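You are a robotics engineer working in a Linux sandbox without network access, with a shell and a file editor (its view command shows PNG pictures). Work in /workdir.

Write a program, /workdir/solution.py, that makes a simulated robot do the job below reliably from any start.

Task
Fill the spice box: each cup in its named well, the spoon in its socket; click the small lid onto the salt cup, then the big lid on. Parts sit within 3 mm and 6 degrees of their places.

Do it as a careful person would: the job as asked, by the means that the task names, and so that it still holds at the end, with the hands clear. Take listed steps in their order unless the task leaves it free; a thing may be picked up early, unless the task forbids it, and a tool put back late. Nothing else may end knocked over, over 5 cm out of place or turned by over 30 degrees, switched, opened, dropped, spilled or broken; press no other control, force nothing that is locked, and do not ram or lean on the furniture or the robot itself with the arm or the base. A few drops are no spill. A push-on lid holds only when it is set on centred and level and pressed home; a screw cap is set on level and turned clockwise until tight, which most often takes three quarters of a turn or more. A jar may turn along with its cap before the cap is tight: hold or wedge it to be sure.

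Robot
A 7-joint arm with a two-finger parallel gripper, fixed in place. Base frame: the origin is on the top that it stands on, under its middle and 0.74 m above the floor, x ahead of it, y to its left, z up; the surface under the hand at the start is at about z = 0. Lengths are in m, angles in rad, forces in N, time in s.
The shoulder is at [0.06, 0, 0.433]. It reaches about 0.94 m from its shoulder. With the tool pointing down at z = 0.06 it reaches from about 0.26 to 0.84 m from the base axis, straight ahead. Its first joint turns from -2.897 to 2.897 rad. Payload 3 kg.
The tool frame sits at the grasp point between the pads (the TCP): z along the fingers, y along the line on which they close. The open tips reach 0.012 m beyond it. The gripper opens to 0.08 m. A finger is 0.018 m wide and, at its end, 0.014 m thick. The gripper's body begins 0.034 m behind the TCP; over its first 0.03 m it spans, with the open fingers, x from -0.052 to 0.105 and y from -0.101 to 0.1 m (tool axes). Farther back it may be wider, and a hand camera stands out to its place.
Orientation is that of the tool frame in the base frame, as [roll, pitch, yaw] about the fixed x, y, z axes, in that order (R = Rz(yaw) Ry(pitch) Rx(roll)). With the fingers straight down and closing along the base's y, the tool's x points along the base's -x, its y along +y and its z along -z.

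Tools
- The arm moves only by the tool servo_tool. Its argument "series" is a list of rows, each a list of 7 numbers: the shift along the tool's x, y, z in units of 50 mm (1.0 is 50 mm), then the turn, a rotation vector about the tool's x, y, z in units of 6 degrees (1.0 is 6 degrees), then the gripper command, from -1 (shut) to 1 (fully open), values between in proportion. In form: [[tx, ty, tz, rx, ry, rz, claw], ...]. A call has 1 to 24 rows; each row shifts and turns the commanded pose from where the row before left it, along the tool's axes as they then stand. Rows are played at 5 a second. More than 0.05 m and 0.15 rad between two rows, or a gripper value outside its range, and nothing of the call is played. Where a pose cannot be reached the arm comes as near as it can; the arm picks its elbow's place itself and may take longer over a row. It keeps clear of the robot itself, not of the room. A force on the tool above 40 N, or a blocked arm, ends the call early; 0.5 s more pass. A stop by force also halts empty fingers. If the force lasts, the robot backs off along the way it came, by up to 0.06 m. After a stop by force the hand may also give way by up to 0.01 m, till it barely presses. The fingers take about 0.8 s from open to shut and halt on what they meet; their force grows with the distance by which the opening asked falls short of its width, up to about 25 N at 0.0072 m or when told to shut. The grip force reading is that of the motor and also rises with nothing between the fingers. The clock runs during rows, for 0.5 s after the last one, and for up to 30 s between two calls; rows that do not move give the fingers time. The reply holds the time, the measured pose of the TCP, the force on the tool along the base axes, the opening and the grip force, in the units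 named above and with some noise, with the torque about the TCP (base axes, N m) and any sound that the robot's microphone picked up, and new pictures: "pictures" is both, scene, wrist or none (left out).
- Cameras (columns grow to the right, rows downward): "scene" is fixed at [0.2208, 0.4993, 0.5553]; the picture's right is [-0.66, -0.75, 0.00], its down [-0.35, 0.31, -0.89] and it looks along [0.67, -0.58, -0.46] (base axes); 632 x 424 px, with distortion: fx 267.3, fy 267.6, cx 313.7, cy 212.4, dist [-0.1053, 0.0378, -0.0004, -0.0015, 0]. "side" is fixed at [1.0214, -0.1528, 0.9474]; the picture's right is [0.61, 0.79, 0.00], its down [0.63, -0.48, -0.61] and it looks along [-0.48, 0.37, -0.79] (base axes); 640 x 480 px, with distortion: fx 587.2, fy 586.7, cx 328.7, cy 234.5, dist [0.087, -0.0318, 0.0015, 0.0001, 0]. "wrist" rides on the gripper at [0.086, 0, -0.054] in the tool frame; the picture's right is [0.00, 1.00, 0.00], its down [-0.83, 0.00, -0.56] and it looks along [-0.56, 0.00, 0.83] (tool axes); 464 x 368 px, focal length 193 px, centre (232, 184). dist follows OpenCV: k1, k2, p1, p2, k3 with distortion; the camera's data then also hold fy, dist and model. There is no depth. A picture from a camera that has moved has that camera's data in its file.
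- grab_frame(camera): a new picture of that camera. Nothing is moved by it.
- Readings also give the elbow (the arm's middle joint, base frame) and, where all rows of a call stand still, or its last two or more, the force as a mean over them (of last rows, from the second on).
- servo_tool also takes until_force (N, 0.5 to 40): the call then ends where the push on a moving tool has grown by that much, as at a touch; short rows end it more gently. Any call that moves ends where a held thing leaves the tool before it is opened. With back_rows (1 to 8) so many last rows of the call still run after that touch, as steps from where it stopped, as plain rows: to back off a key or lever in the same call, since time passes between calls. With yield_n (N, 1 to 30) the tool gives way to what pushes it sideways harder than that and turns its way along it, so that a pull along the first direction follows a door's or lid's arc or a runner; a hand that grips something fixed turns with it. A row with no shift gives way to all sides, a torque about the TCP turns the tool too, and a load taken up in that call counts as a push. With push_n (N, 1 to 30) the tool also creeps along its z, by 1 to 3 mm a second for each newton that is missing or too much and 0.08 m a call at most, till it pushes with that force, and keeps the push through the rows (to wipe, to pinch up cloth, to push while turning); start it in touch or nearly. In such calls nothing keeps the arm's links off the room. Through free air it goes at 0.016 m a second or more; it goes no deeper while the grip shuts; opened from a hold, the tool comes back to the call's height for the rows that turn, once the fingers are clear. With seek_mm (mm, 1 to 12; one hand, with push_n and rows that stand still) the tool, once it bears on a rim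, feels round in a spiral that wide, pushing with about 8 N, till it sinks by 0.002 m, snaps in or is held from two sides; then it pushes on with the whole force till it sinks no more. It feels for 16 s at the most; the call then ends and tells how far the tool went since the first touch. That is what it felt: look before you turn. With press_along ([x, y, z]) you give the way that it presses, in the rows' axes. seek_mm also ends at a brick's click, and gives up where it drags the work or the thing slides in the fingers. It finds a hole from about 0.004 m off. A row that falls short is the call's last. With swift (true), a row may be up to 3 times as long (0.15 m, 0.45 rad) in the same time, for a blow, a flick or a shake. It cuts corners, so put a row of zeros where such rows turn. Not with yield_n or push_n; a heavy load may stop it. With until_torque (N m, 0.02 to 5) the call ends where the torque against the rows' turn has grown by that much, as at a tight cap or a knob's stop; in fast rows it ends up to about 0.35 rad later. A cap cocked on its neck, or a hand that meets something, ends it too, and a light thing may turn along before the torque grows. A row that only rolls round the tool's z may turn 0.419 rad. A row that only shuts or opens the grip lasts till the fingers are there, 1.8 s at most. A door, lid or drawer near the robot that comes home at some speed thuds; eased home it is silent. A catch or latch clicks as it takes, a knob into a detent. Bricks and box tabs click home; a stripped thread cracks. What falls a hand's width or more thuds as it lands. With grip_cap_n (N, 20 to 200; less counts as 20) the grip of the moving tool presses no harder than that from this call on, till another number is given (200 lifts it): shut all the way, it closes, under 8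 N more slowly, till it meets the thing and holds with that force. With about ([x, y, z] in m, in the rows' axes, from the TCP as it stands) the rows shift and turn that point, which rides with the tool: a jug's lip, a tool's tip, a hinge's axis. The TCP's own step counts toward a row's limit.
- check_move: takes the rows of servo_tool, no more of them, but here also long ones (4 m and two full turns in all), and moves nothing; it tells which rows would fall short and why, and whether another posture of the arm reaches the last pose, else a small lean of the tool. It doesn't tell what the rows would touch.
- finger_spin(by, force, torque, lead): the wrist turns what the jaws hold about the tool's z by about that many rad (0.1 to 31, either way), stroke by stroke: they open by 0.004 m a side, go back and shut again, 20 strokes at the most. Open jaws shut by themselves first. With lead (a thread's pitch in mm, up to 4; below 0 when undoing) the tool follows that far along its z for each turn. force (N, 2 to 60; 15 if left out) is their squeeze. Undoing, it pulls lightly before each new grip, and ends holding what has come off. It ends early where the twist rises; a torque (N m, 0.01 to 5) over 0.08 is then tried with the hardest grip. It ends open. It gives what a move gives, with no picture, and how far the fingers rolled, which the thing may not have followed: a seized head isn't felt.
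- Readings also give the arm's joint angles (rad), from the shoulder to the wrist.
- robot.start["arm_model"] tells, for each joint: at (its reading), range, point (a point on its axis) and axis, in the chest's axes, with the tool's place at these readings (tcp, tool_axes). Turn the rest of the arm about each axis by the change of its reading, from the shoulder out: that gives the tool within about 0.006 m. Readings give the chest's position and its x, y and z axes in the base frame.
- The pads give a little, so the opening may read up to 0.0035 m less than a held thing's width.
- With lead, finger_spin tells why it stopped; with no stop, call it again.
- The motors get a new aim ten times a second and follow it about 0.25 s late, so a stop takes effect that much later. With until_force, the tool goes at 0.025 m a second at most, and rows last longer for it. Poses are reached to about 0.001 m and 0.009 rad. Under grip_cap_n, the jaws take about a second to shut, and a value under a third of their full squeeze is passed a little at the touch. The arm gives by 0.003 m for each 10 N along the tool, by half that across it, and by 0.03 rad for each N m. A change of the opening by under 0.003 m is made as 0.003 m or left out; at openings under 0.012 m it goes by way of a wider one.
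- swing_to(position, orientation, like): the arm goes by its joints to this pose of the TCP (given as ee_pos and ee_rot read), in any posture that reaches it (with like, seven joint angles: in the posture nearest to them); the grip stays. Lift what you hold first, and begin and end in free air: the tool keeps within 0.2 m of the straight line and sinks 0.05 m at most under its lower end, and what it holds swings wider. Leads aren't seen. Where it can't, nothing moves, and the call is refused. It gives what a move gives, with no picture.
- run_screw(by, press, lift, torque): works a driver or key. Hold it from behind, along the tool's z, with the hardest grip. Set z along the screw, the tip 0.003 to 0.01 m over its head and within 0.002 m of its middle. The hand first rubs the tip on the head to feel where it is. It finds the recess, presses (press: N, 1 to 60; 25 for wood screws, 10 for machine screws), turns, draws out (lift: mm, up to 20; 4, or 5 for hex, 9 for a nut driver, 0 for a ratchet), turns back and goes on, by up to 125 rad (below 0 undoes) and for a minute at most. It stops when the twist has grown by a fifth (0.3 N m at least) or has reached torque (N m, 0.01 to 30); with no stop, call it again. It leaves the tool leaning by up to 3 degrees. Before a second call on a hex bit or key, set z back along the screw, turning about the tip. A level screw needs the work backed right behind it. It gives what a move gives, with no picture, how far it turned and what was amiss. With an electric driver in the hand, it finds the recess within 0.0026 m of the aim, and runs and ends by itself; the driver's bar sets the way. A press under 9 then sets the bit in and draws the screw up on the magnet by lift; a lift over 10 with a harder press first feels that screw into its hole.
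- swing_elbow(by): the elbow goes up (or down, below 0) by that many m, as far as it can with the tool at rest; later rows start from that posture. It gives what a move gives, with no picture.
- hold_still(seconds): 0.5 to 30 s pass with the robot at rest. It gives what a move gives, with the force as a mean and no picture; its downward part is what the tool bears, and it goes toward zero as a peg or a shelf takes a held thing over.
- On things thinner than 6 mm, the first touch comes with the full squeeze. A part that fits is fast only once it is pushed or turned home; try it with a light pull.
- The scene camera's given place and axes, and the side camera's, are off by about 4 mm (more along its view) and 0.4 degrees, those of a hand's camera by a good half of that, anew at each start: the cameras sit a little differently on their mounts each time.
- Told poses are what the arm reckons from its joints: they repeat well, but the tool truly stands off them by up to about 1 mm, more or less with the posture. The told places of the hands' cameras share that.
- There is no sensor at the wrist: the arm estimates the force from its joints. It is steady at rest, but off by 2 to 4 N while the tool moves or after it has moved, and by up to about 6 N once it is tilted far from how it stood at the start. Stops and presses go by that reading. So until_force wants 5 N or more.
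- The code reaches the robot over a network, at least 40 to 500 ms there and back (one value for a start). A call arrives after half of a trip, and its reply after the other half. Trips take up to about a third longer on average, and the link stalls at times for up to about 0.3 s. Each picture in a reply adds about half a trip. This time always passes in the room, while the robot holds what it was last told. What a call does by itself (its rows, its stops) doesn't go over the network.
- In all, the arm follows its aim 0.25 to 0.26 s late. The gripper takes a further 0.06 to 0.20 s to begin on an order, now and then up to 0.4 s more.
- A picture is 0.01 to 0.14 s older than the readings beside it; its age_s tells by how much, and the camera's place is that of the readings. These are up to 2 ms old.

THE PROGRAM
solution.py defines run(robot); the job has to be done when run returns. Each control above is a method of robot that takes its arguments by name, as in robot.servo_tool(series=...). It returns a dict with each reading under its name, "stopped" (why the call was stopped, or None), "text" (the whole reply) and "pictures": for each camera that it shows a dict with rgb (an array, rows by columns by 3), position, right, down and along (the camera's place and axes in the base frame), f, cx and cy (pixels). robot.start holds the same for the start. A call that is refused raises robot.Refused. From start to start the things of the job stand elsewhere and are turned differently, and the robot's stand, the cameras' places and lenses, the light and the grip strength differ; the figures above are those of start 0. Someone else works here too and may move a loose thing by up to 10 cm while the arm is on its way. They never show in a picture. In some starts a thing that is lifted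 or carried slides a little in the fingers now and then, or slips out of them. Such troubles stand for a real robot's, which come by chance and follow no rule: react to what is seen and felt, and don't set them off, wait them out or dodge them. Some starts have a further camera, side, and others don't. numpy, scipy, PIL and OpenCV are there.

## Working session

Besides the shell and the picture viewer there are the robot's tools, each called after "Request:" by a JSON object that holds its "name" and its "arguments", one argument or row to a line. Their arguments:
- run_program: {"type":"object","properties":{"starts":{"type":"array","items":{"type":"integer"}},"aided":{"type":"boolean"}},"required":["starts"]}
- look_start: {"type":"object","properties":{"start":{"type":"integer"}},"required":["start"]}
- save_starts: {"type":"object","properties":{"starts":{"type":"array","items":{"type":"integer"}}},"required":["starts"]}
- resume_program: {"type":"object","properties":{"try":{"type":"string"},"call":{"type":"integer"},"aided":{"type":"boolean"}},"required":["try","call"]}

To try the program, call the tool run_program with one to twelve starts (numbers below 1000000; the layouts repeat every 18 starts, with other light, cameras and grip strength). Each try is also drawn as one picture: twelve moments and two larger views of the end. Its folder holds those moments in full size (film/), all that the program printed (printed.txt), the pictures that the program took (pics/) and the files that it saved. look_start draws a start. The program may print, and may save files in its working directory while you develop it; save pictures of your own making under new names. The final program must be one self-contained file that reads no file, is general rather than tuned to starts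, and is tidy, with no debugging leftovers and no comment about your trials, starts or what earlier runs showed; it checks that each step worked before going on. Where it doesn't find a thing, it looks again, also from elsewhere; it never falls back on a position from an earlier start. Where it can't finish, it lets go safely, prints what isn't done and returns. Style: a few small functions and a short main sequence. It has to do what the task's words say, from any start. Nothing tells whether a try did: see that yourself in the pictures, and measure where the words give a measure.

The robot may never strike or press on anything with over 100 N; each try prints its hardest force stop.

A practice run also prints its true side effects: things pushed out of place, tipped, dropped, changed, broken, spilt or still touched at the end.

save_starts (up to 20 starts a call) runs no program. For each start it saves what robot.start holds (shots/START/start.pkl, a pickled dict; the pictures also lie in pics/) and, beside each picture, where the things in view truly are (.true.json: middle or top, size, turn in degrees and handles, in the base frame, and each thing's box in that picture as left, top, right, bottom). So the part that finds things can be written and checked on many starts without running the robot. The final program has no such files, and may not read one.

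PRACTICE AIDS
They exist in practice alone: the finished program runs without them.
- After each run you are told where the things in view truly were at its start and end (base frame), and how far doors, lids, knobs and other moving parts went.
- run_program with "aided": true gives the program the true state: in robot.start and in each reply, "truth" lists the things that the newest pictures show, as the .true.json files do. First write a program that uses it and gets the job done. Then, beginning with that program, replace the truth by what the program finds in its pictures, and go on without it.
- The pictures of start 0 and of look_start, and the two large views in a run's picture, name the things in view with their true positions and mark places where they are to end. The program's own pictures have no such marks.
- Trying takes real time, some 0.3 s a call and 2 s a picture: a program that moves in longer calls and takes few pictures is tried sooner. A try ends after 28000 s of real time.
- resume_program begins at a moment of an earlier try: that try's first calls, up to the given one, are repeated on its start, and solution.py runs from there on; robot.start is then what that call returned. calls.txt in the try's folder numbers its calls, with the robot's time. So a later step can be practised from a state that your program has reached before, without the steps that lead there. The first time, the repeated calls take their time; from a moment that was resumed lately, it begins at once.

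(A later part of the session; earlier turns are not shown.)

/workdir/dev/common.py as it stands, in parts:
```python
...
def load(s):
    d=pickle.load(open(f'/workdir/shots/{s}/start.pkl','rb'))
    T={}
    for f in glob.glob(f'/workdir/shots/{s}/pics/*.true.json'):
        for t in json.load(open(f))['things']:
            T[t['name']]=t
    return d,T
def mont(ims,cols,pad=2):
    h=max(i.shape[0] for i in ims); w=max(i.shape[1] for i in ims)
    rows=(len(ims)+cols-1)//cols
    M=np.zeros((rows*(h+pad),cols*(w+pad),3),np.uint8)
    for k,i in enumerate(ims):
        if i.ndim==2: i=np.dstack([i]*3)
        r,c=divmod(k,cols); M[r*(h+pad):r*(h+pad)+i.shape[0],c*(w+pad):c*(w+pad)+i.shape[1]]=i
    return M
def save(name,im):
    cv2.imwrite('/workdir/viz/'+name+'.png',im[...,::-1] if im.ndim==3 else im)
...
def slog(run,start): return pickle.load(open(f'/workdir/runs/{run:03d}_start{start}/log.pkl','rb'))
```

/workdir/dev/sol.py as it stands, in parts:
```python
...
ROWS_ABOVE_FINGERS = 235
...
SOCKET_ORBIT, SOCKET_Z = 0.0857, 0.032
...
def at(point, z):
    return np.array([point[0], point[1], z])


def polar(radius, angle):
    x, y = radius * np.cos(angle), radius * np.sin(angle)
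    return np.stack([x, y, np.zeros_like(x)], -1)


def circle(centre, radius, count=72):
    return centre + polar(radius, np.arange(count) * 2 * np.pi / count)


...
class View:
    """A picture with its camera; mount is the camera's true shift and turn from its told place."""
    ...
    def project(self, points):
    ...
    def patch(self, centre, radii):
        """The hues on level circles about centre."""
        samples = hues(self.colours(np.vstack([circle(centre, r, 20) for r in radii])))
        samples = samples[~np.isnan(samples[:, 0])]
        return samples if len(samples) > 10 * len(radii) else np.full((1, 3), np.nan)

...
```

```bash
cd /workdir; sed -n 451,900p dev/sol.py
```

```text
        berth = self.load.radius + 0.015 if self.load else 0.0
        start, end = (within_reach(pose + max(CARRY_Z - pose[2], 0) * UP) for pose in (self.pose, goal))
        ends = np.array([[apart(pose, SHOULDER), bearing(pose), *pose[2:]] for pose in (start, end)])
        count = int(max(np.linalg.norm(end[:3] - start[:3]) / 0.03, np.linalg.norm(end[3:] - start[3:]) / 0.12)) + 2
        arc = [np.array([*at(SHOULDER, z) + polar(r, angle), *rest]) for r, angle, z, *rest in np.linspace(*ends, count)]
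        self.arrive(*(within_reach(pose, berth) for pose in arc), goal)

    def straighten(self):
        """Swing the elbow back over the arm if it has wandered to the side."""
        if abs(self.reply["joint angles"][2]) < 1.2:
            return
        ahead = bearing(self.pose)
        self.travel(np.array([*at(SHOULDER, 0.25) + polar(0.45, ahead), ahead, 0.0]))
        with suppress(self.robot.Refused):
            like = [ahead, 0.2, 0.0, 2.3, 0.0, 0.6, 0.0]
            self.reply = self.robot.swing_to(position=self.reply["ee_pos"], orientation=self.reply["ee_rot"], like=like)
            self.take_measured()

    def probe(self, goal, force):
        """Feel the way to goal; True if something was touched first."""
        return not self.move(goal, step=0.005, until_force=force)

    def rise(self):
        self.move(self.pose + max(0.09 - self.pose[2], 0.03) * UP, step=0.02)

    def grip(self, opening):
        self.load, self.claw = None, opening / 0.04 - 1
        self.move(self.pose)

    def holds(self, kind):
        return abs(self.reply["finger_gap"] - kind.width) < 0.0025 and self.reply["grip_force"] > 8

    def look_at(self, point, heading, tilt, distance):
        """A hand picture of point from that far."""
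        pose = np.array([*point, heading, tilt])
        pose[:3] -= rotation(pose).apply(CAMERA + distance * SIGHT)
        pose = within_reach(pose + max(CARRY_Z - pose[2], 0) * UP)
        pose[3] = np.clip(unwind(heading, point), bearing(pose) - 105 * DEG, bearing(pose) + 195 * DEG)
        self.travel(pose)
        return self.look()

    def look(self):
        self.move(self.pose, pictures="wrist")
        return View(self.reply["pictures"]["wrist"], self.mount, ROWS_ABOVE_FINGERS)

    def fixed_views(self):
        names = [name for name in self.robot.start["pictures"] if name != "wrist"]
        return [View(self.robot.grab_frame(camera=name)["pictures"][name]) for name in names]


# ---------------------------------------------------------------- the job


class Job:
    def __init__(self, robot):
        self.arm = Arm(robot)
        self.where = {}  # the middle of each thing's ring, as last seen
        self.box_yaw = self.spoon_yaw = 0.0
        self.angles = {}  # of the wells and the socket, about the box's middle
        self.placed = []
        self.vacant = []  # spots that parts were taken from, each with the part's kind
        self.rest = None  # the pose at which the held part can be put back

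    # ------------------------------------------------------------ finding

    def spot(self, view, name, near, reach):
        """Note the thing's place if the view shows it within reach of near."""
        kind = KINDS[name]
        for score, centre in view.rings(at(near, self.where.get(name, [0, 0, kind.z])[2]), kind.radius, reach):
            in_box = kind is not BOX and apart(centre, self.where.get("box", SHOULDER)) < BOX.radius
            if not in_box and 0.12 < apart(centre, SHOULDER) < 0.95 and looks_like(view, name, centre, score):
                self.where[name] = centre
                return True
        return False

    def search(self, name, near):
        """Look for a thing from high up, from several places and with every camera."""
        for swing, turn in ((0, 0), (0, 170), (0.45, 80), (-0.45, 10), (-0.2, -80)):
            point = at(SHOULDER, 0.03) + polar(apart(near, SHOULDER), bearing(near) + swing)
            view = self.arm.look_at(point, bearing(point) + turn * DEG, 0.0, 0.3)
            if self.spot(view, name, point, 0.3):
                return
            if KINDS[name] is not SPOON and any(self.spot(v, name, near, 0.6) for v in self.arm.fixed_views()):
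                return
        raise Stuck(f"the {name} is nowhere to be seen")

    def find(self, name, heading, tilt):
        """A close view of the thing, following it if it has been moved."""
        distance = {SPOON: 0.15, BOX: 0.22, BIG_LID: 0.24}.get(KINDS[name], 0.17)
        for _ in range(5):
            last = self.where[name]
            view = self.arm.look_at(last, heading, tilt, distance)
            if not (self.spot(view, name, last, 0.02) or self.spot(view, name, last, 0.13)):
                self.search(name, last)
            elif apart(self.where[name], last) < 0.012:
                return view
        raise Stuck(f"the {name} cannot be made out")

    def place_of(self, name, box=None):
        """The middle of the part's ring when it sits in its place."""
        x, y, yaw = (*self.where["box"][:2], self.box_yaw) if box is None else box
        kind = KINDS[name]
        orbit = 0.0 if name not in self.angles else SOCKET_ORBIT if kind is SPOON else WELL_ORBIT
        return np.array([x, y, kind.z + kind.rise]) + polar(orbit, yaw + self.angles.get(name, 0.0))

    def box_outline(self, view, box, label_radius=LABEL_RADIUS):
        """The box's rim, the rims of the cups in it and the coloured labels that still show."""
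        loops = [(view, circle(at(box, BOX.z), BOX.radius, 120), True)]
        for name in SPICES:
            centre = self.place_of(name, box)
            if name in self.placed:
                loops.append((view, circle(centre, CUP.radius, 12), True))
            elif name != "salt":
                loops.append((view, circle(at(centre, LABEL_Z), label_radius, 30), False))
        return loops

    def well_misfits(self, view, z):
        """For each spice, how unlike it the colour is at every 2 degrees round the box."""
        misfits = [spice_misfit(view, point) for point in circle(at(self.where["box"], z), WELL_ORBIT, 180)]
        return {name: np.array([misfit[name] for misfit in misfits]) for name in SPICES if name != "salt"}

    def read_labels(self, view):
        """Tell the wells apart by their labels, and find the dark socket between two of them."""
        misfits = self.well_misfits(view, LABEL_Z)
        table = np.array(list(misfits.values()))
        phase = gaussian_filter1d(table.min(0).reshape(6, 30).sum(0), 3, mode="wrap").argmin()
        self.box_yaw = phase * 2 * DEG
        self.angles = dict(zip(misfits, linear_sum_assignment(table[:, phase::30])[1] * 60 * DEG))

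    def find_socket(self, views):
        def brightness(angle):
            point = at(self.where["box"], SOCKET_Z - 0.002) + polar(SOCKET_ORBIT, self.box_yaw + angle)
            return np.nanmean([np.median(view.patch(point, (0.002, 0.004))[:, 2]) for view in views])

        self.angles["spoon"] = min(np.arange(30, 360, 60) * DEG, key=brightness)

    def calibrate(self, views):
        """Fit the hand camera's mount and the box's pose to views from all sides."""

        def outline(values, rims=True):
            for view in views:
                view.mount = values[4:]
            loops = [loop for view in views for loop in self.box_outline(view, values[:3], values[3])]
            return [loop for loop in loops if rims or not loop[2]]

        values = [*self.where["box"][:2], self.box_yaw, LABEL_RADIUS, *self.arm.mount]
        spread = [0.01, 0.01, 0.1, 0.0003, 0.004, 0.004, 0.008, 0.005, 0.005, 0.005]
        values, _ = fit(lambda values: outline(values, rims=False), values, spread, (14, 8, 4))
        values, support = fit(outline, values, spread, (4, 3, 2))
        if support < 0.4:
            raise Stuck("the box does not fit its pictures")
        self.where["box"], self.box_yaw, self.arm.mount = at(values, BOX.z), values[2], values[4:]

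    def refit_box(self, view):
        """Update the box's pose if the view shows it about where it was; True if so."""
        guess = [*self.where["box"][:2], self.box_yaw]
        values, support = fit(lambda box: self.box_outline(view, box), guess, [0.003, 0.003, 0.03])
        if support > 0.3:
            self.where["box"], self.box_yaw = at(values, BOX.z), values[2]
        return support > 0.3

    def measure_box(self, heading, tilt):
        """Update the box's pose from a full view, following it if it has been moved or turned."""
        last = self.where["box"]
        view = self.find("box", heading, tilt)
        if apart(self.where["box"], last) > 0.006:
            labels, cups = self.well_misfits(view, LABEL_Z), self.well_misfits(view, CUP.z)
            shifted = [np.roll((cups if name in self.placed else labels)[name], -round(self.angles[name] / (2 * DEG))) for name in labels]
            self.box_yaw = gaussian_filter1d(sum(shifted), 3, mode="wrap").argmin() * 2 * DEG
        self.refit_box(view)

    def survey(self):
        """Find every thing, read the labels and calibrate the hand camera."""
        views = self.arm.fixed_views()
        for name in ("box", "big lid", *SPICES):
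            any(self.spot(view, name, self.where.get("box", SHOULDER), 0.9 if KINDS[name] is not CUP else 0.65) for view in views)
        if "box" not in self.where:
            self.search("box", self.arm.pose)
        ahead = bearing(self.where["box"])
        views = [self.find("box", ahead - 85 * DEG, 0.0)]
        self.read_labels(views[0])
        for turn, distance in ((-85, 0.14), (0, 0.22), (95, 0.22), (95, 0.14), (180, 0.22)):
            views.append(self.arm.look_at(self.where["box"], ahead + turn * DEG, 0.0, distance))
        self.calibrate(views)
        self.find_socket(views)
        cups = [self.where[name] for name in SPICES if name in self.where]
        tray = np.median(cups, 0) if cups else self.where["box"]
        view = self.arm.look_at(tray, bearing(tray) + 10 * DEG, 0.0, 0.32)
        for name in (*SPICES, "small lid", "spoon"):
            if not self.spot(view, name, tray, 0.3):
                self.search(name, tray)
        if "big lid" not in self.where:
            self.search("big lid", self.where["box"])

    # ------------------------------------------------------------ planning

    def obstacles(self, name):
        """Everything but the named part, as upright tubes: middle, inner and outer radius, top."""
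        tubes = [(self.where["box"], BOX.radius - 0.001, BOX.radius + 0.002, BOX.top)]
        for other, kind in KINDS.items():
            if other not in (name, "box"):
                centre = self.place_of(other) if other in self.placed else self.where[other]
                tubes.append((centre, -1, kind.radius + 0.001, kind.top + centre[2] - kind.z))
        return tubes

    def plan(self, name, goal, axis=UPRIGHT):
        """The cost, grasp pose and release pose that bring the part's ring to goal and its axis upright."""
        kind, obstacles = KINDS[name], self.obstacles(name)
        to_headings = self.box_yaw + np.arange(0, 360, 5) * DEG
        from_headings = to_headings[abs(polar(1.0, to_headings + np.pi / 2) @ axis) < 0.2]
        if kind is SPOON:
            from_headings = self.spoon_yaw + np.array([0, np.pi])
            to_headings = self.box_yaw + self.angles[name] + np.array([-0.5, 0.5]) * np.pi
        leans = np.arctan2(-polar(1.0, from_headings) @ axis, axis[2])
        plans = []
        for tilt in np.array(kind.tilts) * DEG:
            above = kind.grip_z - kind.z + 0.006 * abs(tilt)
            pick_cost, grasp = best_pose(self.where[name] + above * axis, from_headings, tilt + leans, kind.opening, obstacles, 0.012)
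            put_cost, release = best_pose(goal + above * UPRIGHT, to_headings, tilt, kind.width, obstacles, 0.04)
            plans.append((pick_cost + put_cost, grasp, release))
        return min(plans, key=lambda plan: plan[0])

    def goal_of(self, name):
        """Where the part's ring is let go; the spoon slides down the last of its socket by itself."""
        return self.place_of(name) + [0, 0, 0.015 * (name == "spoon")]

    def next_cup(self):
        """Salt first, while the middle well has room round it; then whichever is easiest and nearest."""

        def cost(name):
            return self.plan(name, self.goal_of(name))[0] + 10 * apart(self.where[name], self.where["box"])

        left = [name for name in SPICES if name not in self.placed]
        return "salt" if "salt" in left else min(left, key=cost)

    def plan_aside(self, name, axis=UPRIGHT):
        """The grasp pose, release pose and spot for standing the part on a vacant spot."""
        kind = KINDS[name]
        others = np.array([centre for centre, *_ in self.obstacles(name)])
        spots = [spot for spot, suits in self.vacant if suits is kind and apart(others, spot).min() > kind.radius + 0.04]
        for spot in sorted(spots, key=lambda spot: abs(apart(spot, SHOULDER) - 0.5)):
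            cost, grasp, release = self.plan(name, spot, axis)
            if cost < np.inf:
                return grasp, release, spot
        raise Stuck(f"the {name} is out of the hand's reach")

    def route(self, name):
        """The plan to the part's place or, if no one grip suits both ends, to a vacant spot on the way."""
        cost, grasp, release = self.plan(name, self.goal_of(name))
        return (grasp, release, None) if cost < np.inf else self.plan_aside(name)

    # ------------------------------------------------------------ handling

    def measure_part(self, name):
        """Update the part's place from a close view with the hand turned as it will grasp."""
        kind = KINDS[name]
        if kind is SPOON:
            self.find(name, unwind(self.arm.pose[3], self.where[name]), 0.0)
            ahead = self.arm.pose[3]
            view = self.arm.look_at(at(self.where[name], 0.048) + polar(0.035, ahead), ahead, 0.0, 0.12)
            self.where[name], self.spoon_yaw = spoon_bowl(view, self.where[name])
        else:
            view = self.find(name, *self.route(name)[0][3:])
            self.where[name], _ = fit_part(view, kind, self.where[name], [0.005, 0.005, 0.0001])

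    def pick(self, name, grasp):
        """Take the part and lift it.  Returns the way from the TCP to its ring (ahead, left, up), or None."""
        arm, kind = self.arm, KINDS[name]
        approach = np.append(-rotation(grasp).apply([0, 0, max(0.09 - grasp[2], 0.04)]), [0, 0])
        arm.claw = kind.opening / 0.04 - 1
        arm.travel(grasp + approach)
        if not arm.probe(grasp, 6) or arm.pose[2] < grasp[2] + 0.003:
            arm.grip(0.0)
        if not arm.holds(kind):
            arm.grip(kind.opening)
            arm.move(grasp + approach)
            return None
        gap = self.where[name] - arm.measured()[0]
        arm.load, self.rest = kind, off_stand(grasp, kind.radius + 0.02)
        arm.move(grasp + 0.008 * UP, self.rest + 0.008 * UP, self.rest + 0.012 * UP, self.rest + approach, step=0.015)
        return np.array([gap @ polar(1.0, grasp[3]), 0.0, gap[2]])

    def set_down(self, pose):
        """Stand the held part on what lies under pose, and let go."""
        opening = self.arm.load.opening
        self.arm.travel(pose + 0.04 * UP)
        self.arm.probe(pose - 0.012 * UP, 6)
        self.arm.grip(opening)
        self.arm.rise()

    def poke(self, kind, aim):
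        """Lower the held part at aim; True if it went home."""
        arm = self.arm
        if not arm.probe(aim + 0.02 * UP, 7):
            lag = at(arm.pose[:3] - arm.measured()[0], 0.0)
            arm.probe(aim + np.append(lag, [0, 0]) - 0.006 * UP * (kind is not SPOON), 6)
        short = arm.measured()[0][2] - aim[2]
        if kind.knob and (short < 0.013 or arm.clicked):
            arm.probe(arm.pose - 0.016 * UP, 24)
        return arm.clicked if kind.knob else short < 0.006

    def seat(self, name, release, offset, attempt):
        """Carry the held part to its place and feel round for the way in; True once it is let go there."""
        arm, kind = self.arm, KINDS[name]

        def home():
            return np.array([*self.goal_of(name) - Rotation.from_euler("z", release[3]).apply(offset), *release[3:]])

        hover = max(0.035, 0.105 - home()[2]) * UP
        arm.travel(home() + hover)
        if kind is not BIG_LID and not self.refit_box(arm.look()):
            self.measure_box(*release[3:])
            arm.travel(home() + hover)
        arm.clicked = False
        for step in (0, *range(1 + attempt % 3 * 5, 6 + attempt % 3 * 5)):
            if self.poke(kind, home() + np.append(polar(0.0011 * np.sqrt(step), release[3] + 2.4 * step), [0, 0])):
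                arm.grip(kind.release)
                arm.rise()
                return True
            arm.move(arm.pose + max(home()[2] + 0.022 - arm.pose[2], 0.005) * UP, step=0.01)
        return False

    def in_place(self, name):
        """Whether a new, slanting view shows the part sitting in its place."""
        kind = KINDS[name]
        view = self.arm.look_at(self.place_of(name), self.arm.pose[3], 0.0, 0.2)
        if kind is not BIG_LID and not self.refit_box(view):
            return False
        place = self.place_of(name)
        if kind is SPOON:
            return has_brass(view, place)
        centre, support = fit_part(view, kind, place, [0.002, 0.002, 0.0003])
        return support > 0.6 and apart(centre, place) < (0.006 if kind is BIG_LID else 0.003)

    def bring(self, name, attempt):
        """Take the standing part to its place, or on its way there; True if it was let go in its place."""
        self.arm.straighten()
        if name == "big lid":
            self.measure_box(*self.route(name)[1][3:])
        self.measure_part(name)
        grasp, release, spot = self.route(name)
        self.vacant.append((off_stand(self.where[name], KINDS[name].radius + 0.02), KINDS[name]))
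        offset = self.pick(name, grasp)
        if offset is None:
            return False
        if spot is None and self.seat(name, release, offset, attempt):
            return True
        self.set_down(self.rest if spot is None else release)
        self.where[name] = self.vacant[-1][0] if spot is None else spot
        return False

    def rescue(self, name, near):
        """Find a part that has got away and stand it on the tray or table again; True if it fell into its place."""
        kind = KINDS[name]
        if kind is not BIG_LID and apart(near, self.where["box"]) < 0.2:
            self.measure_box(self.arm.pose[3], 0.0)
        if kind is SPOON:
            return self.in_place(name)
        views = [self.arm.look_at(at(near, 0.04), bearing(near) + turn * DEG, -10 * DEG, 0.26) for turn in (-85, 0, 95, 180)]
        taken = [centre for centre, _, outer, _ in self.obstacles(name) if kind is CUP and outer < 0.03]
        score, centre, axis = locate_stray(views, name, near, np.array([SHOULDER, *taken]))
        if score < 0.15:
            raise Stuck(f"the {name} has fallen out of sight")
        self.where[name], level = centre, axis[2] > 0.99
        if level and np.linalg.norm(centre - self.place_of(name)) < 0.005 and (kind is CUP or self.arm.clicked):
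            return True
        if not (level and abs(centre[2] - kind.z) < 0.007 and apart(centre, self.where["box"]) > BOX.radius):
            grasp, release, spot = self.plan_aside(name, UPRIGHT if level else axis)
            if self.pick(name, grasp) is None:
                raise Dropped
            self.set_down(release)
            self.where[name] = spot
        return False

    def deliver(self, name):
        """Bring one part to its place, starting over whenever a step does not work."""
        lost_at = None
        self.arm.clicked = False
        for attempt in range(12):
            try:
                if lost_at is not None:
                    done, lost_at = self.rescue(name, lost_at), None
                elif done := self.bring(name, attempt):
                    if not (done := self.in_place(name)):
                        lost_at = self.place_of(name)
                if done:
                    self.placed.append(name)
                    return
            except Dropped:
                lost_at = self.arm.pose[:3]
                self.arm.rise()
                self.arm.grip(0.06)
        raise Stuck(f"the {name} does not go into its place")

    def stand_clear(self):
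        """Put back what is still held, and lift the hand away."""
        with suppress(Stuck, Dropped, self.arm.robot.Refused):
            if self.arm.load:
                self.set_down(self.rest)
        if self.arm.load:
            self.arm.grip(self.arm.load.opening)
        self.arm.move(within_reach(self.arm.pose + max(0.2 - self.arm.pose[2], 0) * UP))


def run(robot):
    job = Job(robot)
    try:
        job.survey()
        for _ in SPICES:
            job.deliver(job.next_cup())
        for name in ("spoon", "small lid", "big lid"):
            job.deliver(name)
    except (Stuck, robot.Refused) as trouble:
        left = [name for name in KINDS if name != "box" and name not in job.placed]
        print(f"Stopped: {trouble}. Not in place: {', '.join(left)}.")
    job.stand_clear()
```

```bash
cd /workdir; cat dev/wrap.py; cat dev/mk.sh dev/odd.sh dev/common.py dev/t8.py dev/t3.py; ls runs; ls dev
```

```text
# ================= development wrapper =================
import pickle as _pk, traceback as _tb
np.set_printoptions(precision=4, suppress=True, linewidth=220)
_f = open("dbg.txt", "w")
_LOG, _TR, _S = [], {}, {"tag": "", "job": None, "t": 0, "sup": 0}
_DROP = {}  #DROP
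_N = {**{n: n + " cup" for n in SPICES}, "spoon": "spice spoon", "box": "spice box", "small lid": "small lid", "big lid": "big lid"}
def _P(*a): print("%6.1f" % _S["t"], *a, file=_f, flush=True)
class _Proxy:
    def __init__(s, r):
        s.r = r; s.start = r.start; s.Refused = r.Refused; s.n = 0; s.note(r.start, "start", {})
    def note(s, rep, what, kw):
        _S["t"] = rep.get("t", _S["t"])
        for t in rep.get("truth", []):
            old = _TR.get(t["name"])
            if old and t["name"] in _N.values() and max(t["foot_top_z"][0], old["foot_top_z"][0]) < 0.0045 and np.linalg.norm(np.subtract(old["centre"], t["centre"])) > 0.004: _P("  MOVED", t["name"], old["centre"], t["centre"])
            _TR[t["name"]] = t
        j = _S["job"]
        e = {k: v for k, v in rep.items() if k not in ("text", "truth", "arm_model")}
        e.update(what=what, tag=_S["tag"], n=s.n, opts={k: v for k, v in kw.items() if k != "series"})
        if j: e["pose"] = j.arm.pose.copy()
        if rep.get("pictures"):
            e["truth"] = dict(_TR)
            if j: e.update(where=dict(j.where), yaw=j.box_yaw, angles=dict(j.angles), placed=list(j.placed), mount=j.arm.mount.copy(), pose=j.arm.pose.copy(), held=j.arm.load and _S.get('part'))
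        _LOG.append(e)
        if rep.get("stopped") and "row's line" not in rep["stopped"]: _P("  STOP", rep["stopped"][:90], rep["ee_pos"])
        if rep.get("heard"): _P("  heard", rep["heard"])
        return rep
    def __getattr__(s, name):
        def call(**kw):
            s.n += 1
            if name == "servo_tool" and _S.get("force") and _S["tag"].startswith("seat") and len(kw["series"]) > 3:
                _S["force"] = False; rows = kw["series"]; k = int(_RNG.integers(1, len(rows)))
                claw = min(rows[0][6] + (_S["job"].arm.load.width + 0.016) / 0.04, 1.0)
                kw["series"] = rows[:k] + [r[:6] + [claw] for r in (rows[k:k + 6] + [[0.0] * 7] * 6)[:min(6, 24 - k)]]
                _P("  FORCED drop at row", k, "of", len(rows))
            return s.note(getattr(s.r, name)(**kw), name, kw)
        return call
def _err(name, p):
    t = _TR.get(_N[name])
    return "" if t is None else "err %s" % ((np.array(p[:2]) - t["centre"][:2]) * 1000).round(1)
def _hook(cls, name, after=None, tag=False):
    old = getattr(cls, name)
    def new(self, *a, **k):
        prev = _S["tag"]
        if isinstance(self, Job): _S["job"] = self
        if tag: _S["tag"] = (prev + "/" if prev else "") + name + " " + (a[0] if a and isinstance(a[0], str) else "")
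        try: out = old(self, *a, **k)
        finally: _S["tag"] = prev
        if after: after(self, a, out)
        return out
    setattr(cls, name, new)
_d = lambda p: "%s h%+.0f t%+.0f r%.3f" % (p[:3].round(4), np.degrees(p[3] - bearing(p)), np.degrees(p[4]), apart(p, SHOULDER))
_hook(Job, "survey", lambda s, a, o: _P("SURVEY", {n: round(np.degrees(v + s.box_yaw)) for n, v in s.angles.items()}), True)
_hook(Job, "calibrate", lambda s, a, o: _P("mount", (s.arm.mount[:3] * 1000).round(2), np.degrees(s.arm.mount[3:]).round(2), _err("box", s.where["box"])))
_hook(Job, "search", lambda s, a, o: _P("  SEARCH", a[0], s.where[a[0]]), True)
_hook(Job, "measure_box", lambda s, a, o: _P("  fullbox"), True)
_hook(Job, "refit_box", lambda s, a, o: _P("  box", "ok" if o else "FAILED", s.where["box"][:2], "%.2f" % np.degrees(s.box_yaw), _err("box", s.where["box"]), "sup %.2f" % _S["sup"]))
_hook(Job, "measure_part", lambda s, a, o: _P("PART", a[0], s.where[a[0]], _err(a[0], s.where[a[0]]), "yaw %.0f" % np.degrees(s.spoon_yaw) if a[0] == "spoon" else "sup %.2f" % _S["sup"]), True)
_hook(Job, "pick", lambda s, a, o: _P("  pick", "ok" if o is not None else "FAILED", _d(a[1]), "off", o if o is None else (o * 1000).round(1), "q", np.round(s.arm.reply["joint angles"], 1)), True)
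_hook(Job, "seat", lambda s, a, o: _P("  seat", "ok" if o else "FAILED", _d(a[1])), True)
_hook(Job, "poke", lambda s, a, o: _P("    poke", "ok" if o else "miss", ((s.arm.measured()[0] - a[1][:3]) * 1000).round(1)))
_hook(Job, "in_place", lambda s, a, o: _P("  in_place", "ok" if o else "FAILED", "sup %.2f" % _S["sup"], _TR.get(_N[a[0]], {}).get("centre"), _TR.get(_N[a[0]], {}).get("tilt")), True)
_hook(Job, "set_down", lambda s, a, o: _P("  SETDOWN", _d(a[0])), True)
_hook(Job, "rescue", lambda s, a, o: _P("  RESCUED", a[0], o), True)
_hook(Arm, "take_measured", lambda s, a, o: _P("  resync", _d(s.pose), np.round(s.reply["joint angles"], 1)) if _S["job"] else None)
_fit, _stray, _deliver = fit, locate_stray, Job.deliver
def fit(*a, **k):
    out = _fit(*a, **k); _S["sup"] = out[1]; return out
def locate_stray(views, name, near, taken):
    out = _stray(views, name, near, taken); t = _TR.get(_N[name], {"centre": None})
    _P("  STRAY", name, "score %.2f" % out[0], out[1], "lean %.0f" % np.degrees(np.arccos(out[2][2])), "true", t["centre"], t.get("tilt"))
    return out
def deliver(self, name):
    _S["part"] = name; _S["force"] = _RNG.random() < _DROP.get(name, _DROP.get("cup", 0) if name in SPICES else 0)
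    return _deliver(self, name)
Job.deliver = deliver
_run = run
def run(robot):
    global _RNG
    _RNG = np.random.default_rng(int(robot.start["pictures"]["wrist"]["rgb"].sum()))
    try: _run(_Proxy(robot))
    except Exception:
        _P(_tb.format_exc()); print(_tb.format_exc()[-400:])
    finally: _pk.dump(_LOG, open("log.pkl", "wb"))
#!/bin/sh
cat /workdir/dev/sol.py /workdir/dev/wrap.py | sed "s/^_DROP = {}  #DROP/_DROP = dict($1)/" > /workdir/solution.py
python3 -m py_compile /workdir/solution.py
#!/bin/bash
# odd.sh RUN : unusual lines of each start
for d in /workdir/runs/$1_start*; do echo "== $(basename $d) $(cat $d/printed.txt | head -c 300)"; grep -E "FAILED|MOVED|STOP|SEARCH|SETDOWN|miss|STRAY|RESCUED|FORCED|fullbox|Trace|Error|heard.*thud" $d/dbg.txt | cut -c1-${2:-150}; done
import pickle,json,os,glob
import numpy as np, cv2
def load(s):
    d=pickle.load(open(f'/workdir/shots/{s}/start.pkl','rb'))
    T={}
    for f in glob.glob(f'/workdir/shots/{s}/pics/*.true.json'):
        for t in json.load(open(f))['things']:
            T[t['name']]=t
    return d,T
def mont(ims,cols,pad=2):
    h=max(i.shape[0] for i in ims); w=max(i.shape[1] for i in ims)
    rows=(len(ims)+cols-1)//cols
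    M=np.zeros((rows*(h+pad),cols*(w+pad),3),np.uint8)
    for k,i in enumerate(ims):
        if i.ndim==2: i=np.dstack([i]*3)
        r,c=divmod(k,cols); M[r*(h+pad):r*(h+pad)+i.shape[0],c*(w+pad):c*(w+pad)+i.shape[1]]=i
    return M
def save(name,im):
    cv2.imwrite('/workdir/viz/'+name+'.png',im[...,::-1] if im.ndim==3 else im)
def rlog(run): return pickle.load(open(glob.glob(f'/workdir/runs/{run:03d}_*/log.pkl')[0],'rb'))
def up(im,k): return cv2.resize(im,None,fx=k,fy=k,interpolation=cv2.INTER_CUBIC)
def proj(c,P):
    P=np.asarray(P,float); d=P-c['position']
    z=d@c['along']; x=d@c['right']/z; y=d@c['down']/z
    if c.get('dist') is not None:
        k1,k2,p1,p2,k3=c['dist']; r2=x*x+y*y; g=1+r2*(k1+r2*(k2+r2*k3))
        x,y=x*g+2*p1*x*y+p2*(r2+2*x*x), y*g+p1*(r2+2*y*y)+2*p2*x*y
    return np.stack([c['f']*x+c['cx'],c.get('fy',c['f'])*y+c['cy']],-1)
def ray(c,u,v):
    p=np.array([[[u,v]]],float)
    K=np.array([[c['f'],0,c['cx']],[0,c.get('fy',c['f']),c['cy']],[0,0,1]])
    x,y=cv2.undistortPoints(p,K,np.array(c.get('dist',np.zeros(5)),float))[0,0]
    d=x*c['right']+y*c['down']+c['along']; return d/np.linalg.norm(d)
def onz(c,u,v,z):
    d=ray(c,u,v); return c['position']+d*(z-c['position'][2])/d[2]
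def tri(obs):
    A=np.zeros((3,3));b=np.zeros(3)
    for c,u,v in obs:
        d=ray(c,u,v);M=np.eye(3)-np.outer(d,d);A+=M;b+=M@c['position']
    return np.linalg.solve(A,b)
def top(c,cen,z,half,res):
    g=np.arange(-half,half,res); X,Y=np.meshgrid(cen[0]+g,cen[1]-g)
    uv=proj(c,np.dstack([X,Y,np.full_like(X,z)])).astype(np.float32)
    return cv2.remap(c['rgb'],uv[...,0],uv[...,1],cv2.INTER_CUBIC)
def circ(cen,r,z,n=90):
    a=np.linspace(0,2*np.pi,n,endpoint=False); return np.stack([cen[0]+r*np.cos(a),cen[1]+r*np.sin(a),np.full(n,z)],-1)
def samp(im,uv):
    from scipy.ndimage import map_coordinates as mc
    if im.ndim==2: return mc(im.astype(float),[uv[...,1],uv[...,0]],order=1,mode='nearest')
    return np.stack([samp(im[...,k],uv) for k in range(im.shape[2])],-1)
np.set_printoptions(precision=4,suppress=True,linewidth=200)
def slog(run,start): return pickle.load(open(f'/workdir/runs/{run:03d}_start{start}/log.pkl','rb'))
from common import *
import sys
def pics(run,s,t0,t1):
    L=slog(run,s); out=[]
    for e in L:
        if t0<=e.get('t',0)<=t1 and e.get('pictures') and 'wrist' in e['pictures']:
            im=e['pictures']['wrist']['rgb'].copy()
            cv2.putText(im,'%d %.0f %s'%(s,e['t'],e['tag'][:28]),(4,14),0,0.45,(255,255,0),1)
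            out.append(im)
    return out
if __name__=='__main__':
    ims=pics(11,3,58,110)+pics(11,2,62,76)+pics(11,0,70,73)+pics(11,0,382,384)+pics(11,4,416,418)
    print(len(ims))
    save('a',mont(ims[:12],4))
    L=slog(11,3)
    for e in L:
        if e.get('truth') and 55<e['t']<125: print(e['t'],e['truth']['salt cup']['centre'],e['truth']['salt cup'].get('tilt'))
from common import load
import sol, numpy as np, time, types
from sol import *
N = {**{n: n + " cup" for n in SPICES}, "spoon": "spice spoon", "box": "spice box", "small lid": "small lid", "big lid": "big lid"}
ANG=dict(turmeric=0,mustard=60,lentils=120,fennel=180,chilli=240,cumin=300,spoon=90)
d_=lambda p:"h%+4.0f t%+3.0f r%.3f"%(np.degrees(p[3]-bearing(p)),np.degrees(p[4]),apart(p,SHOULDER))
for s in range(18):
    d,T=load(s); j=Job(types.SimpleNamespace(start=d))
    j.where={n:at(T[N[n]]['centre'],KINDS[n].z) for n in KINDS}; j.box_yaw=T['spice box']['yaw']*DEG; j.spoon_yaw=T['spice spoon']['yaw']*DEG
    j.angles={n:a*DEG for n,a in ANG.items()}
    t=time.time(); out=[]
    for k in range(10):
        n=j.next_cup() if k<7 else ("spoon","small lid","big lid")[k-7]
        for i in range(3):
            try: g,r,spot=j.route(n)
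            except Stuck as e: out.append(str(e)); break
            if g[4]!=0 or spot is not None: out.append(f"{n} {d_(g)} > {d_(r)}"+(" STAGE" if spot is not None else ""))
            j.vacant.append((j.where[n],KINDS[n]))
            if spot is None: break
            j.where[n]=spot
        j.placed.append(n); j.where[n]=j.place_of(n)
    print(s,round(time.time()-t,1),' | '.join(out))
003_start5
004_start5
005_start5
006_start10
006_start5
006_start7
006_start8
007_start10
007_start22
007_start23
007_start25
007_start26
007_start28
007_start33
007_start5
008_start25
009_start25
010_start10
010_start7
011_start0
011_start10
011_start12
011_start2
011_start3
011_start4
012_start0
012_start10
012_start13
012_start16
012_start17
012_start2
012_start3
012_start4
012_start6
012_start9
col.py
common.py
ev.py
m1.py
m2.py
mk.sh
odd.sh
p1.py
sol.py
sol_v1.py
t1.py
t10.py
t11.py
t12.py
t2.py
t3.py
t4.py
t5.py
t6.py
t7.py
t8.py
t9.py
v1.py
v2.py
v3.py
wrap.py
x1.py
x2.py
x3.py
x4.py
x5.py
x6.py
xlib.py
```

```bash
cd /workdir; tail -12 runs/012_start6/dbg.txt; echo; tail -12 runs/012_start16/dbg.txt; echo; tail -8 runs/012_start9/dbg.txt; echo; tail -22 runs/012_start13/dbg.txt; echo; grep -A8 "PART big lid" runs/012_start0/dbg.txt
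```

```text
 341.5     poke ok [-0.5  0.7  0.2]
 344.2   seat ok [0.4823 0.3361 0.067 ] h+12 t+0 r0.540
 347.0   box ok [0.5492 0.2825] 50.45 err [0.2 0.5] sup 0.74
 347.0   in_place ok sup 0.74 [0.482, 0.337, 0.034] 0
 351.6 PART small lid [0.4571 0.0808 0.014 ] err [ 1.1 -0.2] sup 0.94
 361.6   pick ok [0.4571 0.0808 0.028 ] h+44 t+0 r0.405 off [ -1.2   0.  -13.5] q [ 0.3  0.5 -0.   2.6  0.1  0.  -0.9]
 366.0   box ok [0.5489 0.2818] 50.73 err [-0.1 -0.2] sup 0.47
 370.2   heard snap
 371.9     poke ok [0.4 0.6 0.1]
 374.6   seat ok [0.5492 0.2825 0.066 ] h+45 t+0 r0.565
 377.7   box ok [0.549  0.2821] 50.53 err [0.  0.1] sup 0.82
 377.7   in_place ok sup 0.98 [0.549, 0.282, 0.053] 0

 364.4   seat ok [0.5443 0.2238 0.066 ] h+44 t+0 r0.534
 366.8   box ok [0.544 0.224] 38.41 err [0. 0.] sup 0.79
 366.8   in_place ok sup 1.00 [0.544, 0.224, 0.053] 0
 369.5   box ok [0.5439 0.2238] 38.59 err [-0.1 -0.2] sup 0.84
 369.5   fullbox
 373.3 PART big lid [0.7522 0.4055 0.02  ] err [-0.8 -0.5] sup 1.00
 375.6   MOVED big lid [0.753, 0.406, 0.024] [0.801, 0.421, 0.024]
 378.0   MOVED big lid [0.801, 0.421, 0.024] [0.813, 0.424, 0.024]
 381.8   pick FAILED [0.7522 0.4055 0.0451] h+23 t+20 r0.802 off None q [ 0.3  1.2  0.3  1.3 -0.2  0.4 -0.4]
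 386.1   box ok [0.5439 0.2237] 38.66 err [-0.1 -0.3] sup 0.84
 386.1   fullbox
 392.2 PART big lid [0.8124 0.4227 0.02  ] err [-0.6 -1.3] sup 1.00

 212.1   in_place ok sup 1.00 [0.566, 0.18, 0.028] 0
 218.7 PART mustard [ 0.2454 -0.1702  0.0474] err [ 0.4 -0.2] sup 1.00
 227.5   pick ok [ 0.2454 -0.1702  0.0454] h+44 t-5 r0.252 off [-1.8  0.   2.2] q [-0.6  0.4 -0.3  2.8 -1.7 -0.1  0.7]
 235.8   box ok [0.5409 0.2432] 50.93 err [-0.1  0.2] sup 0.52
 240.5     poke ok [-0.3  0.  -0.1]
 243.0   seat ok [0.5169 0.3049 0.0475] h+77 t-5 r0.549
 246.0   box ok [0.5407 0.2432] 50.93 err [-0.3  0.2] sup 0.52
 246.0   in_place ok sup 1.00 [0.517, 0.305, 0.028] 0

 300.2 PART mustard [0.8029 0.3789 0.0474] err [-1.1 -1.1] sup 0.71
 309.0   pick ok [0.8029 0.3789 0.0481] h+177 t-30 r0.834 off [ 0.4  0.  -0.2] q [ 0.2  1.3  0.3  1.2 -0.8  0.3 -2.6]
 315.5   box FAILED [0.3322 0.3038] 4.07 err [-0.8 -1.2] sup 0.17
 319.0   box ok [0.3327 0.3042] 3.76 err [-0.3 -0.8] sup 0.87
 319.0   fullbox
 325.4     poke miss [ 1.1 -0.4 10.8]
 329.5     poke ok [0.6 1.  1.6]
 331.8   seat ok [0.303  0.2438 0.0501] h+19 t-30 r0.344
 335.1   box ok [0.3315 0.3039] 3.55 err [-1.5 -1.1] sup 0.72
 335.1   in_place ok sup 1.00 [0.303, 0.245, 0.028] 0
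 344.3 PART spoon [0.5038 0.3032 0.028 ] err [-1.2 -1.8] yaw 180
 353.6   pick ok [0.5038 0.3032 0.05  ] h-35 t+0 r0.538 off [ -0.7   0.  -21.2] q [ 0.8  0.7 -0.2  2.2  0.4  0.3  0.3]
 357.3   box ok [0.3312 0.3037] 3.68 err [-1.8 -1.3] sup 0.31
 360.9     poke ok [ 0.1 -0.3 -0.3]
 363.1   seat ok [0.3368 0.2184 0.067 ] h-35 t+0 r0.353
 365.6   box ok [0.3312 0.3035] 3.76 err [-1.8 -1.5] sup 0.78
 365.6   in_place FAILED sup 0.78 [0.338, 0.22, 0.034] 0
 368.7   box ok [0.3321 0.3038] 3.76 err [-0.9 -1.2] sup 0.94
 368.7   fullbox
 371.8   box ok [0.3314 0.3035] 3.73 err [-1.6 -1.5] sup 0.80
 371.8   in_place FAILED sup 0.80 [0.338, 0.22, 0.034] 0
 371.8   RESCUED spoon False

 415.2 PART big lid [0.8128 0.408  0.02  ] err [-0.2 -0. ] sup 1.00
 424.2   pick ok [0.8128 0.408  0.0472] h+178 t-40 r0.856 off [ -0.5   0.  -26.5] q [ 0.2  1.4  0.4  1.  -1.2  0.2 -2.3]
 434.2   heard snap
 434.2     poke ok [-0.1  0.1  0. ]
 437.6   seat ok [0.553  0.2805 0.0912] h+47 t-40 r0.567
 441.1   in_place ok sup 0.96 [0.553, 0.281, 0.068] 0
```

```bash
cd /workdir/dev; python3 - <<'E'
from common import *
for s in range(18):
    d,T=load(s)
    def f(n): 
        c=T[n]['centre']; return "%s (%.3f,%.3f) r%.3f"%(n,c[0],c[1],np.hypot(c[0]-.06,c[1]))
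    print(s,f('spice box'),f('big lid'),f('small lid'),f('spice spoon'))
d,T=load(0)
for n,t in T.items(): print(n,{k:v for k,v in t.items() if k not in('name',)})
print(d['arm_model'])
E
```

```text
0 spice box (0.553,0.280) r0.567 big lid (0.813,0.408) r0.856 small lid (0.491,0.046) r0.433 spice spoon (0.491,0.117) r0.447
1 spice box (0.280,0.496) r0.543 big lid (0.276,0.784) r0.813 small lid (0.365,0.280) r0.414 spice spoon (0.315,0.330) r0.417
2 spice box (0.531,0.302) r0.560 big lid (0.744,0.467) r0.828 small lid (0.456,0.081) r0.404 spice spoon (0.456,0.152) r0.424
3 spice box (0.350,0.040) r0.293 big lid (0.165,0.271) r0.291 small lid (0.594,-0.059) r0.537 spice spoon (0.524,-0.055) r0.467
4 spice box (0.244,0.290) r0.343 big lid (0.301,0.581) r0.629 small lid (0.371,0.064) r0.318 spice spoon (0.324,0.117) r0.289
5 spice box (0.254,0.505) r0.541 big lid (0.285,0.781) r0.813 small lid (0.365,0.280) r0.414 spice spoon (0.315,0.330) r0.417
6 spice box (0.548,0.282) r0.564 big lid (0.782,0.448) r0.850 small lid (0.456,0.081) r0.404 spice spoon (0.456,0.152) r0.424
7 spice box (0.505,-0.258) r0.514 big lid (0.770,-0.272) r0.760 small lid (0.263,-0.367) r0.419 spice spoon (0.315,-0.319) r0.408
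8 spice box (0.563,0.141) r0.522 big lid (0.730,0.324) r0.744 small lid (0.456,-0.060) r0.401 spice spoon (0.456,0.011) r0.396
9 spice box (0.541,0.244) r0.539 big lid (0.728,0.422) r0.790 small lid (0.446,-0.013) r0.386 spice spoon (0.454,0.058) r0.398
10 spice box (0.557,0.141) r0.517 big lid (0.795,0.310) r0.798 small lid (0.456,-0.060) r0.401 spice spoon (0.456,0.011) r0.396
11 spice box (0.523,0.313) r0.559 big lid (0.734,0.476) r0.825 small lid (0.456,0.081) r0.404 spice spoon (0.456,0.152) r0.424
12 spice box (0.316,0.278) r0.378 big lid (0.023,0.310) r0.312 small lid (0.555,0.375) r0.621 spice spoon (0.500,0.330) r0.550
13 spice box (0.334,0.306) r0.411 big lid (0.060,0.293) r0.293 small lid (0.550,0.359) r0.607 spice spoon (0.505,0.305) r0.539
14 spice box (0.558,-0.258) r0.561 big lid (0.852,-0.262) r0.834 small lid (0.352,-0.318) r0.432 spice spoon (0.405,-0.271) r0.439
15 spice box (0.260,0.492) r0.531 big lid (0.289,0.760) r0.794 small lid (0.365,0.280) r0.414 spice spoon (0.315,0.330) r0.417
16 spice box (0.544,0.225) r0.534 big lid (0.753,0.406) r0.803 small lid (0.442,0.003) r0.382 spice spoon (0.440,0.074) r0.387
17 spice box (0.257,-0.519) r0.555 big lid (0.424,-0.734) r0.819 small lid (0.046,-0.421) r0.421 spice spoon (0.117,-0.421) r0.425
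spice box {'centre': [0.553, 0.28, 0.027], 'size': [0.208, 0.208, 0.054], 'yaw': 46.0, 'tilt': 0, 'foot_top_z': [0.0, 0.054], 'box': [241, 297, 336, 391]}
salt cup {'centre': [0.37, -0.073, 0.026], 'size': [0.054, 0.054, 0.044], 'yaw': 45.0, 'tilt': 0, 'foot_top_z': [0.004, 0.048], 'box': [427, 293, 453, 320]}
turmeric cup {'centre': [0.422, 0.115, 0.026], 'size': [0.054, 0.054, 0.044], 'yaw': 45.0, 'tilt': 0, 'foot_top_z': [0.004, 0.048], 'box': [368, 320, 394, 351]}
mustard cup {'centre': [0.31, -0.133, 0.026], 'size': [0.054, 0.054, 0.044], 'yaw': 45.0, 'tilt': 0, 'foot_top_z': [0.004, 0.048], 'box': [458, 294, 485, 322]}
lentils cup {'centre': [0.362, 0.055, 0.026], 'size': [0.054, 0.054, 0.044], 'yaw': 45.0, 'tilt': 0, 'foot_top_z': [0.004, 0.048], 'box': [403, 321, 431, 353]}
fennel cup {'centre': [0.242, -0.065, 0.026], 'size': [0.054, 0.054, 0.044], 'yaw': 45.0, 'tilt': 0, 'foot_top_z': [0.004, 0.048], 'box': [473, 322, 505, 356]}
chilli cup {'centre': [0.302, -0.005, 0.026], 'size': [0.054, 0.054, 0.044], 'yaw': 45.0, 'tilt': 0, 'foot_top_z': [0.004, 0.048], 'box': [438, 321, 469, 355]}
cumin cup {'centre': [0.43, -0.013, 0.026], 'size': [0.054, 0.054, 0.044], 'yaw': 45.0, 'tilt': 0, 'foot_top_z': [0.004, 0.048], 'box': [396, 292, 420, 320]}
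spice spoon {'centre': [0.491, 0.117, 0.032], 'size': [0.02, 0.006, 0.055], 'yaw': 45.0, 'tilt': 0, 'foot_top_z': [0.004, 0.059], 'box': [354, 308, 363, 320]}
small lid {'centre': [0.491, 0.046, 0.015], 'size': [0.06, 0.06, 0.022], 'yaw': 45.0, 'tilt': 0, 'foot_top_z': [0.004, 0.026], 'box': [363, 299, 386, 319]}
big lid {'centre': [0.813, 0.408, 0.024], 'size': [0.214, 0.214, 0.049], 'yaw': 33.0, 'tilt': 0, 'foot_top_z': [0.0, 0.049], 'box': [150, 274, 236, 343]}
{'at': [0.64839, 0.00279, 0.01553, 2.3431, -0.00017, 0.7957, 0.66323], 'range': [[-2.86234, 2.86234], [-1.72788, 1.72788], [-2.86234, 2.86234], [0.10472, 3.03687], [-2.86234, 2.86234], [-0.57596, 3.12414], [-3.64774, 2.07694]], 'point': [[0.06, 0.0, 0.0], [0.06, 0.0, 0.0], [0.0607, 0.0005, 0.316], [0.1257, 0.0514, 0.3158], [0.3872, 0.256, 0.106], [0.3872, 0.256, 0.106], [0.4565, 0.3102, -0.001]], 'axis': [[0.0, 0.0, 1.0], [-0.6039, 0.7971, 0.0], [0.0022, 0.0017, 1.0], [-0.6162, 0.7876, 0.0], [0.5626, 0.4402, -0.6998], [-0.6163, 0.7875, -0.0001], [0.0, -0.0001, -1.0]], 'slides': [False, False, False, False, False, False, False], 'tcp': [0.4565, 0.3102, -0.101], 'tool_axes': [[-1.0, -0.0007, 0.0], [-0.0007, 1.0, -0.0001], [0.0, -0.0001, -1.0]]}
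```

```bash
cd /workdir/dev; python3 - <<'E'
from common import *
from sol import *
ims=[]
for run,s in [(12,13),(12,0),(12,2),(12,3),(12,4),(12,6),(12,10),(12,16),(12,17)]:
    L=slog(run,s)
    for e in L:
        if e.get('pictures') and 'wrist' in e['pictures'] and e['tag'].endswith('in_place spoon'):
            v=View(e['pictures']['wrist'],e['mount'],ROWS_ABOVE_FINGERS)
            p=e['where']['box']+polar(SOCKET_ORBIT,e['yaw']+e['angles']['spoon'])
            uv=v.project(at(p,0.048)[None])[0]
            im=cv2.getRectSubPix(e['pictures']['wrist']['rgb'],(40,40),tuple(map(float,uv)))
            im=cv2.resize(im,None,fx=6,fy=6,interpolation=cv2.INTER_NEAREST); cv2.circle(im,(120,120),3,(255,0,0),1)
            h=v.patch(at(p,0.048),(0.001,0.003))
            cv2.putText(im,'%d %.2f'%(s,np.percentile(h[:,1],70)),(4,14),0,0.5,(255,255,0),1)
            ims.append(im)
save('a',mont(ims,5))
E
grep -n "" /workdir/runs/012_start16/calls.txt | tail -22 | cut -c1-150
```

```text
207:207 360.8 s servo_tool
208:208 362.3 s servo_tool
209:209 363.4 s servo_tool
210:210 364.4 s servo_tool
211:211 366.0 s servo_tool
212:212 366.8 s servo_tool
213:213 368.7 s servo_tool
214:214 369.5 s servo_tool
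215:215 372.5 s servo_tool
216:216 373.3 s servo_tool
217:217 375.6 s servo_tool
218:218 378.0 s servo_tool
219:219 379.4 s servo_tool
220:220 380.8 s servo_tool
221:221 381.8 s servo_tool
222:222 385.3 s servo_tool
223:223 386.1 s servo_tool
224:224 389.1 s servo_tool
225:225 389.9 s servo_tool
226:226 391.5 s servo_tool
227:227 392.2 s servo_tool
228:228 393.3 s servo_tool
```

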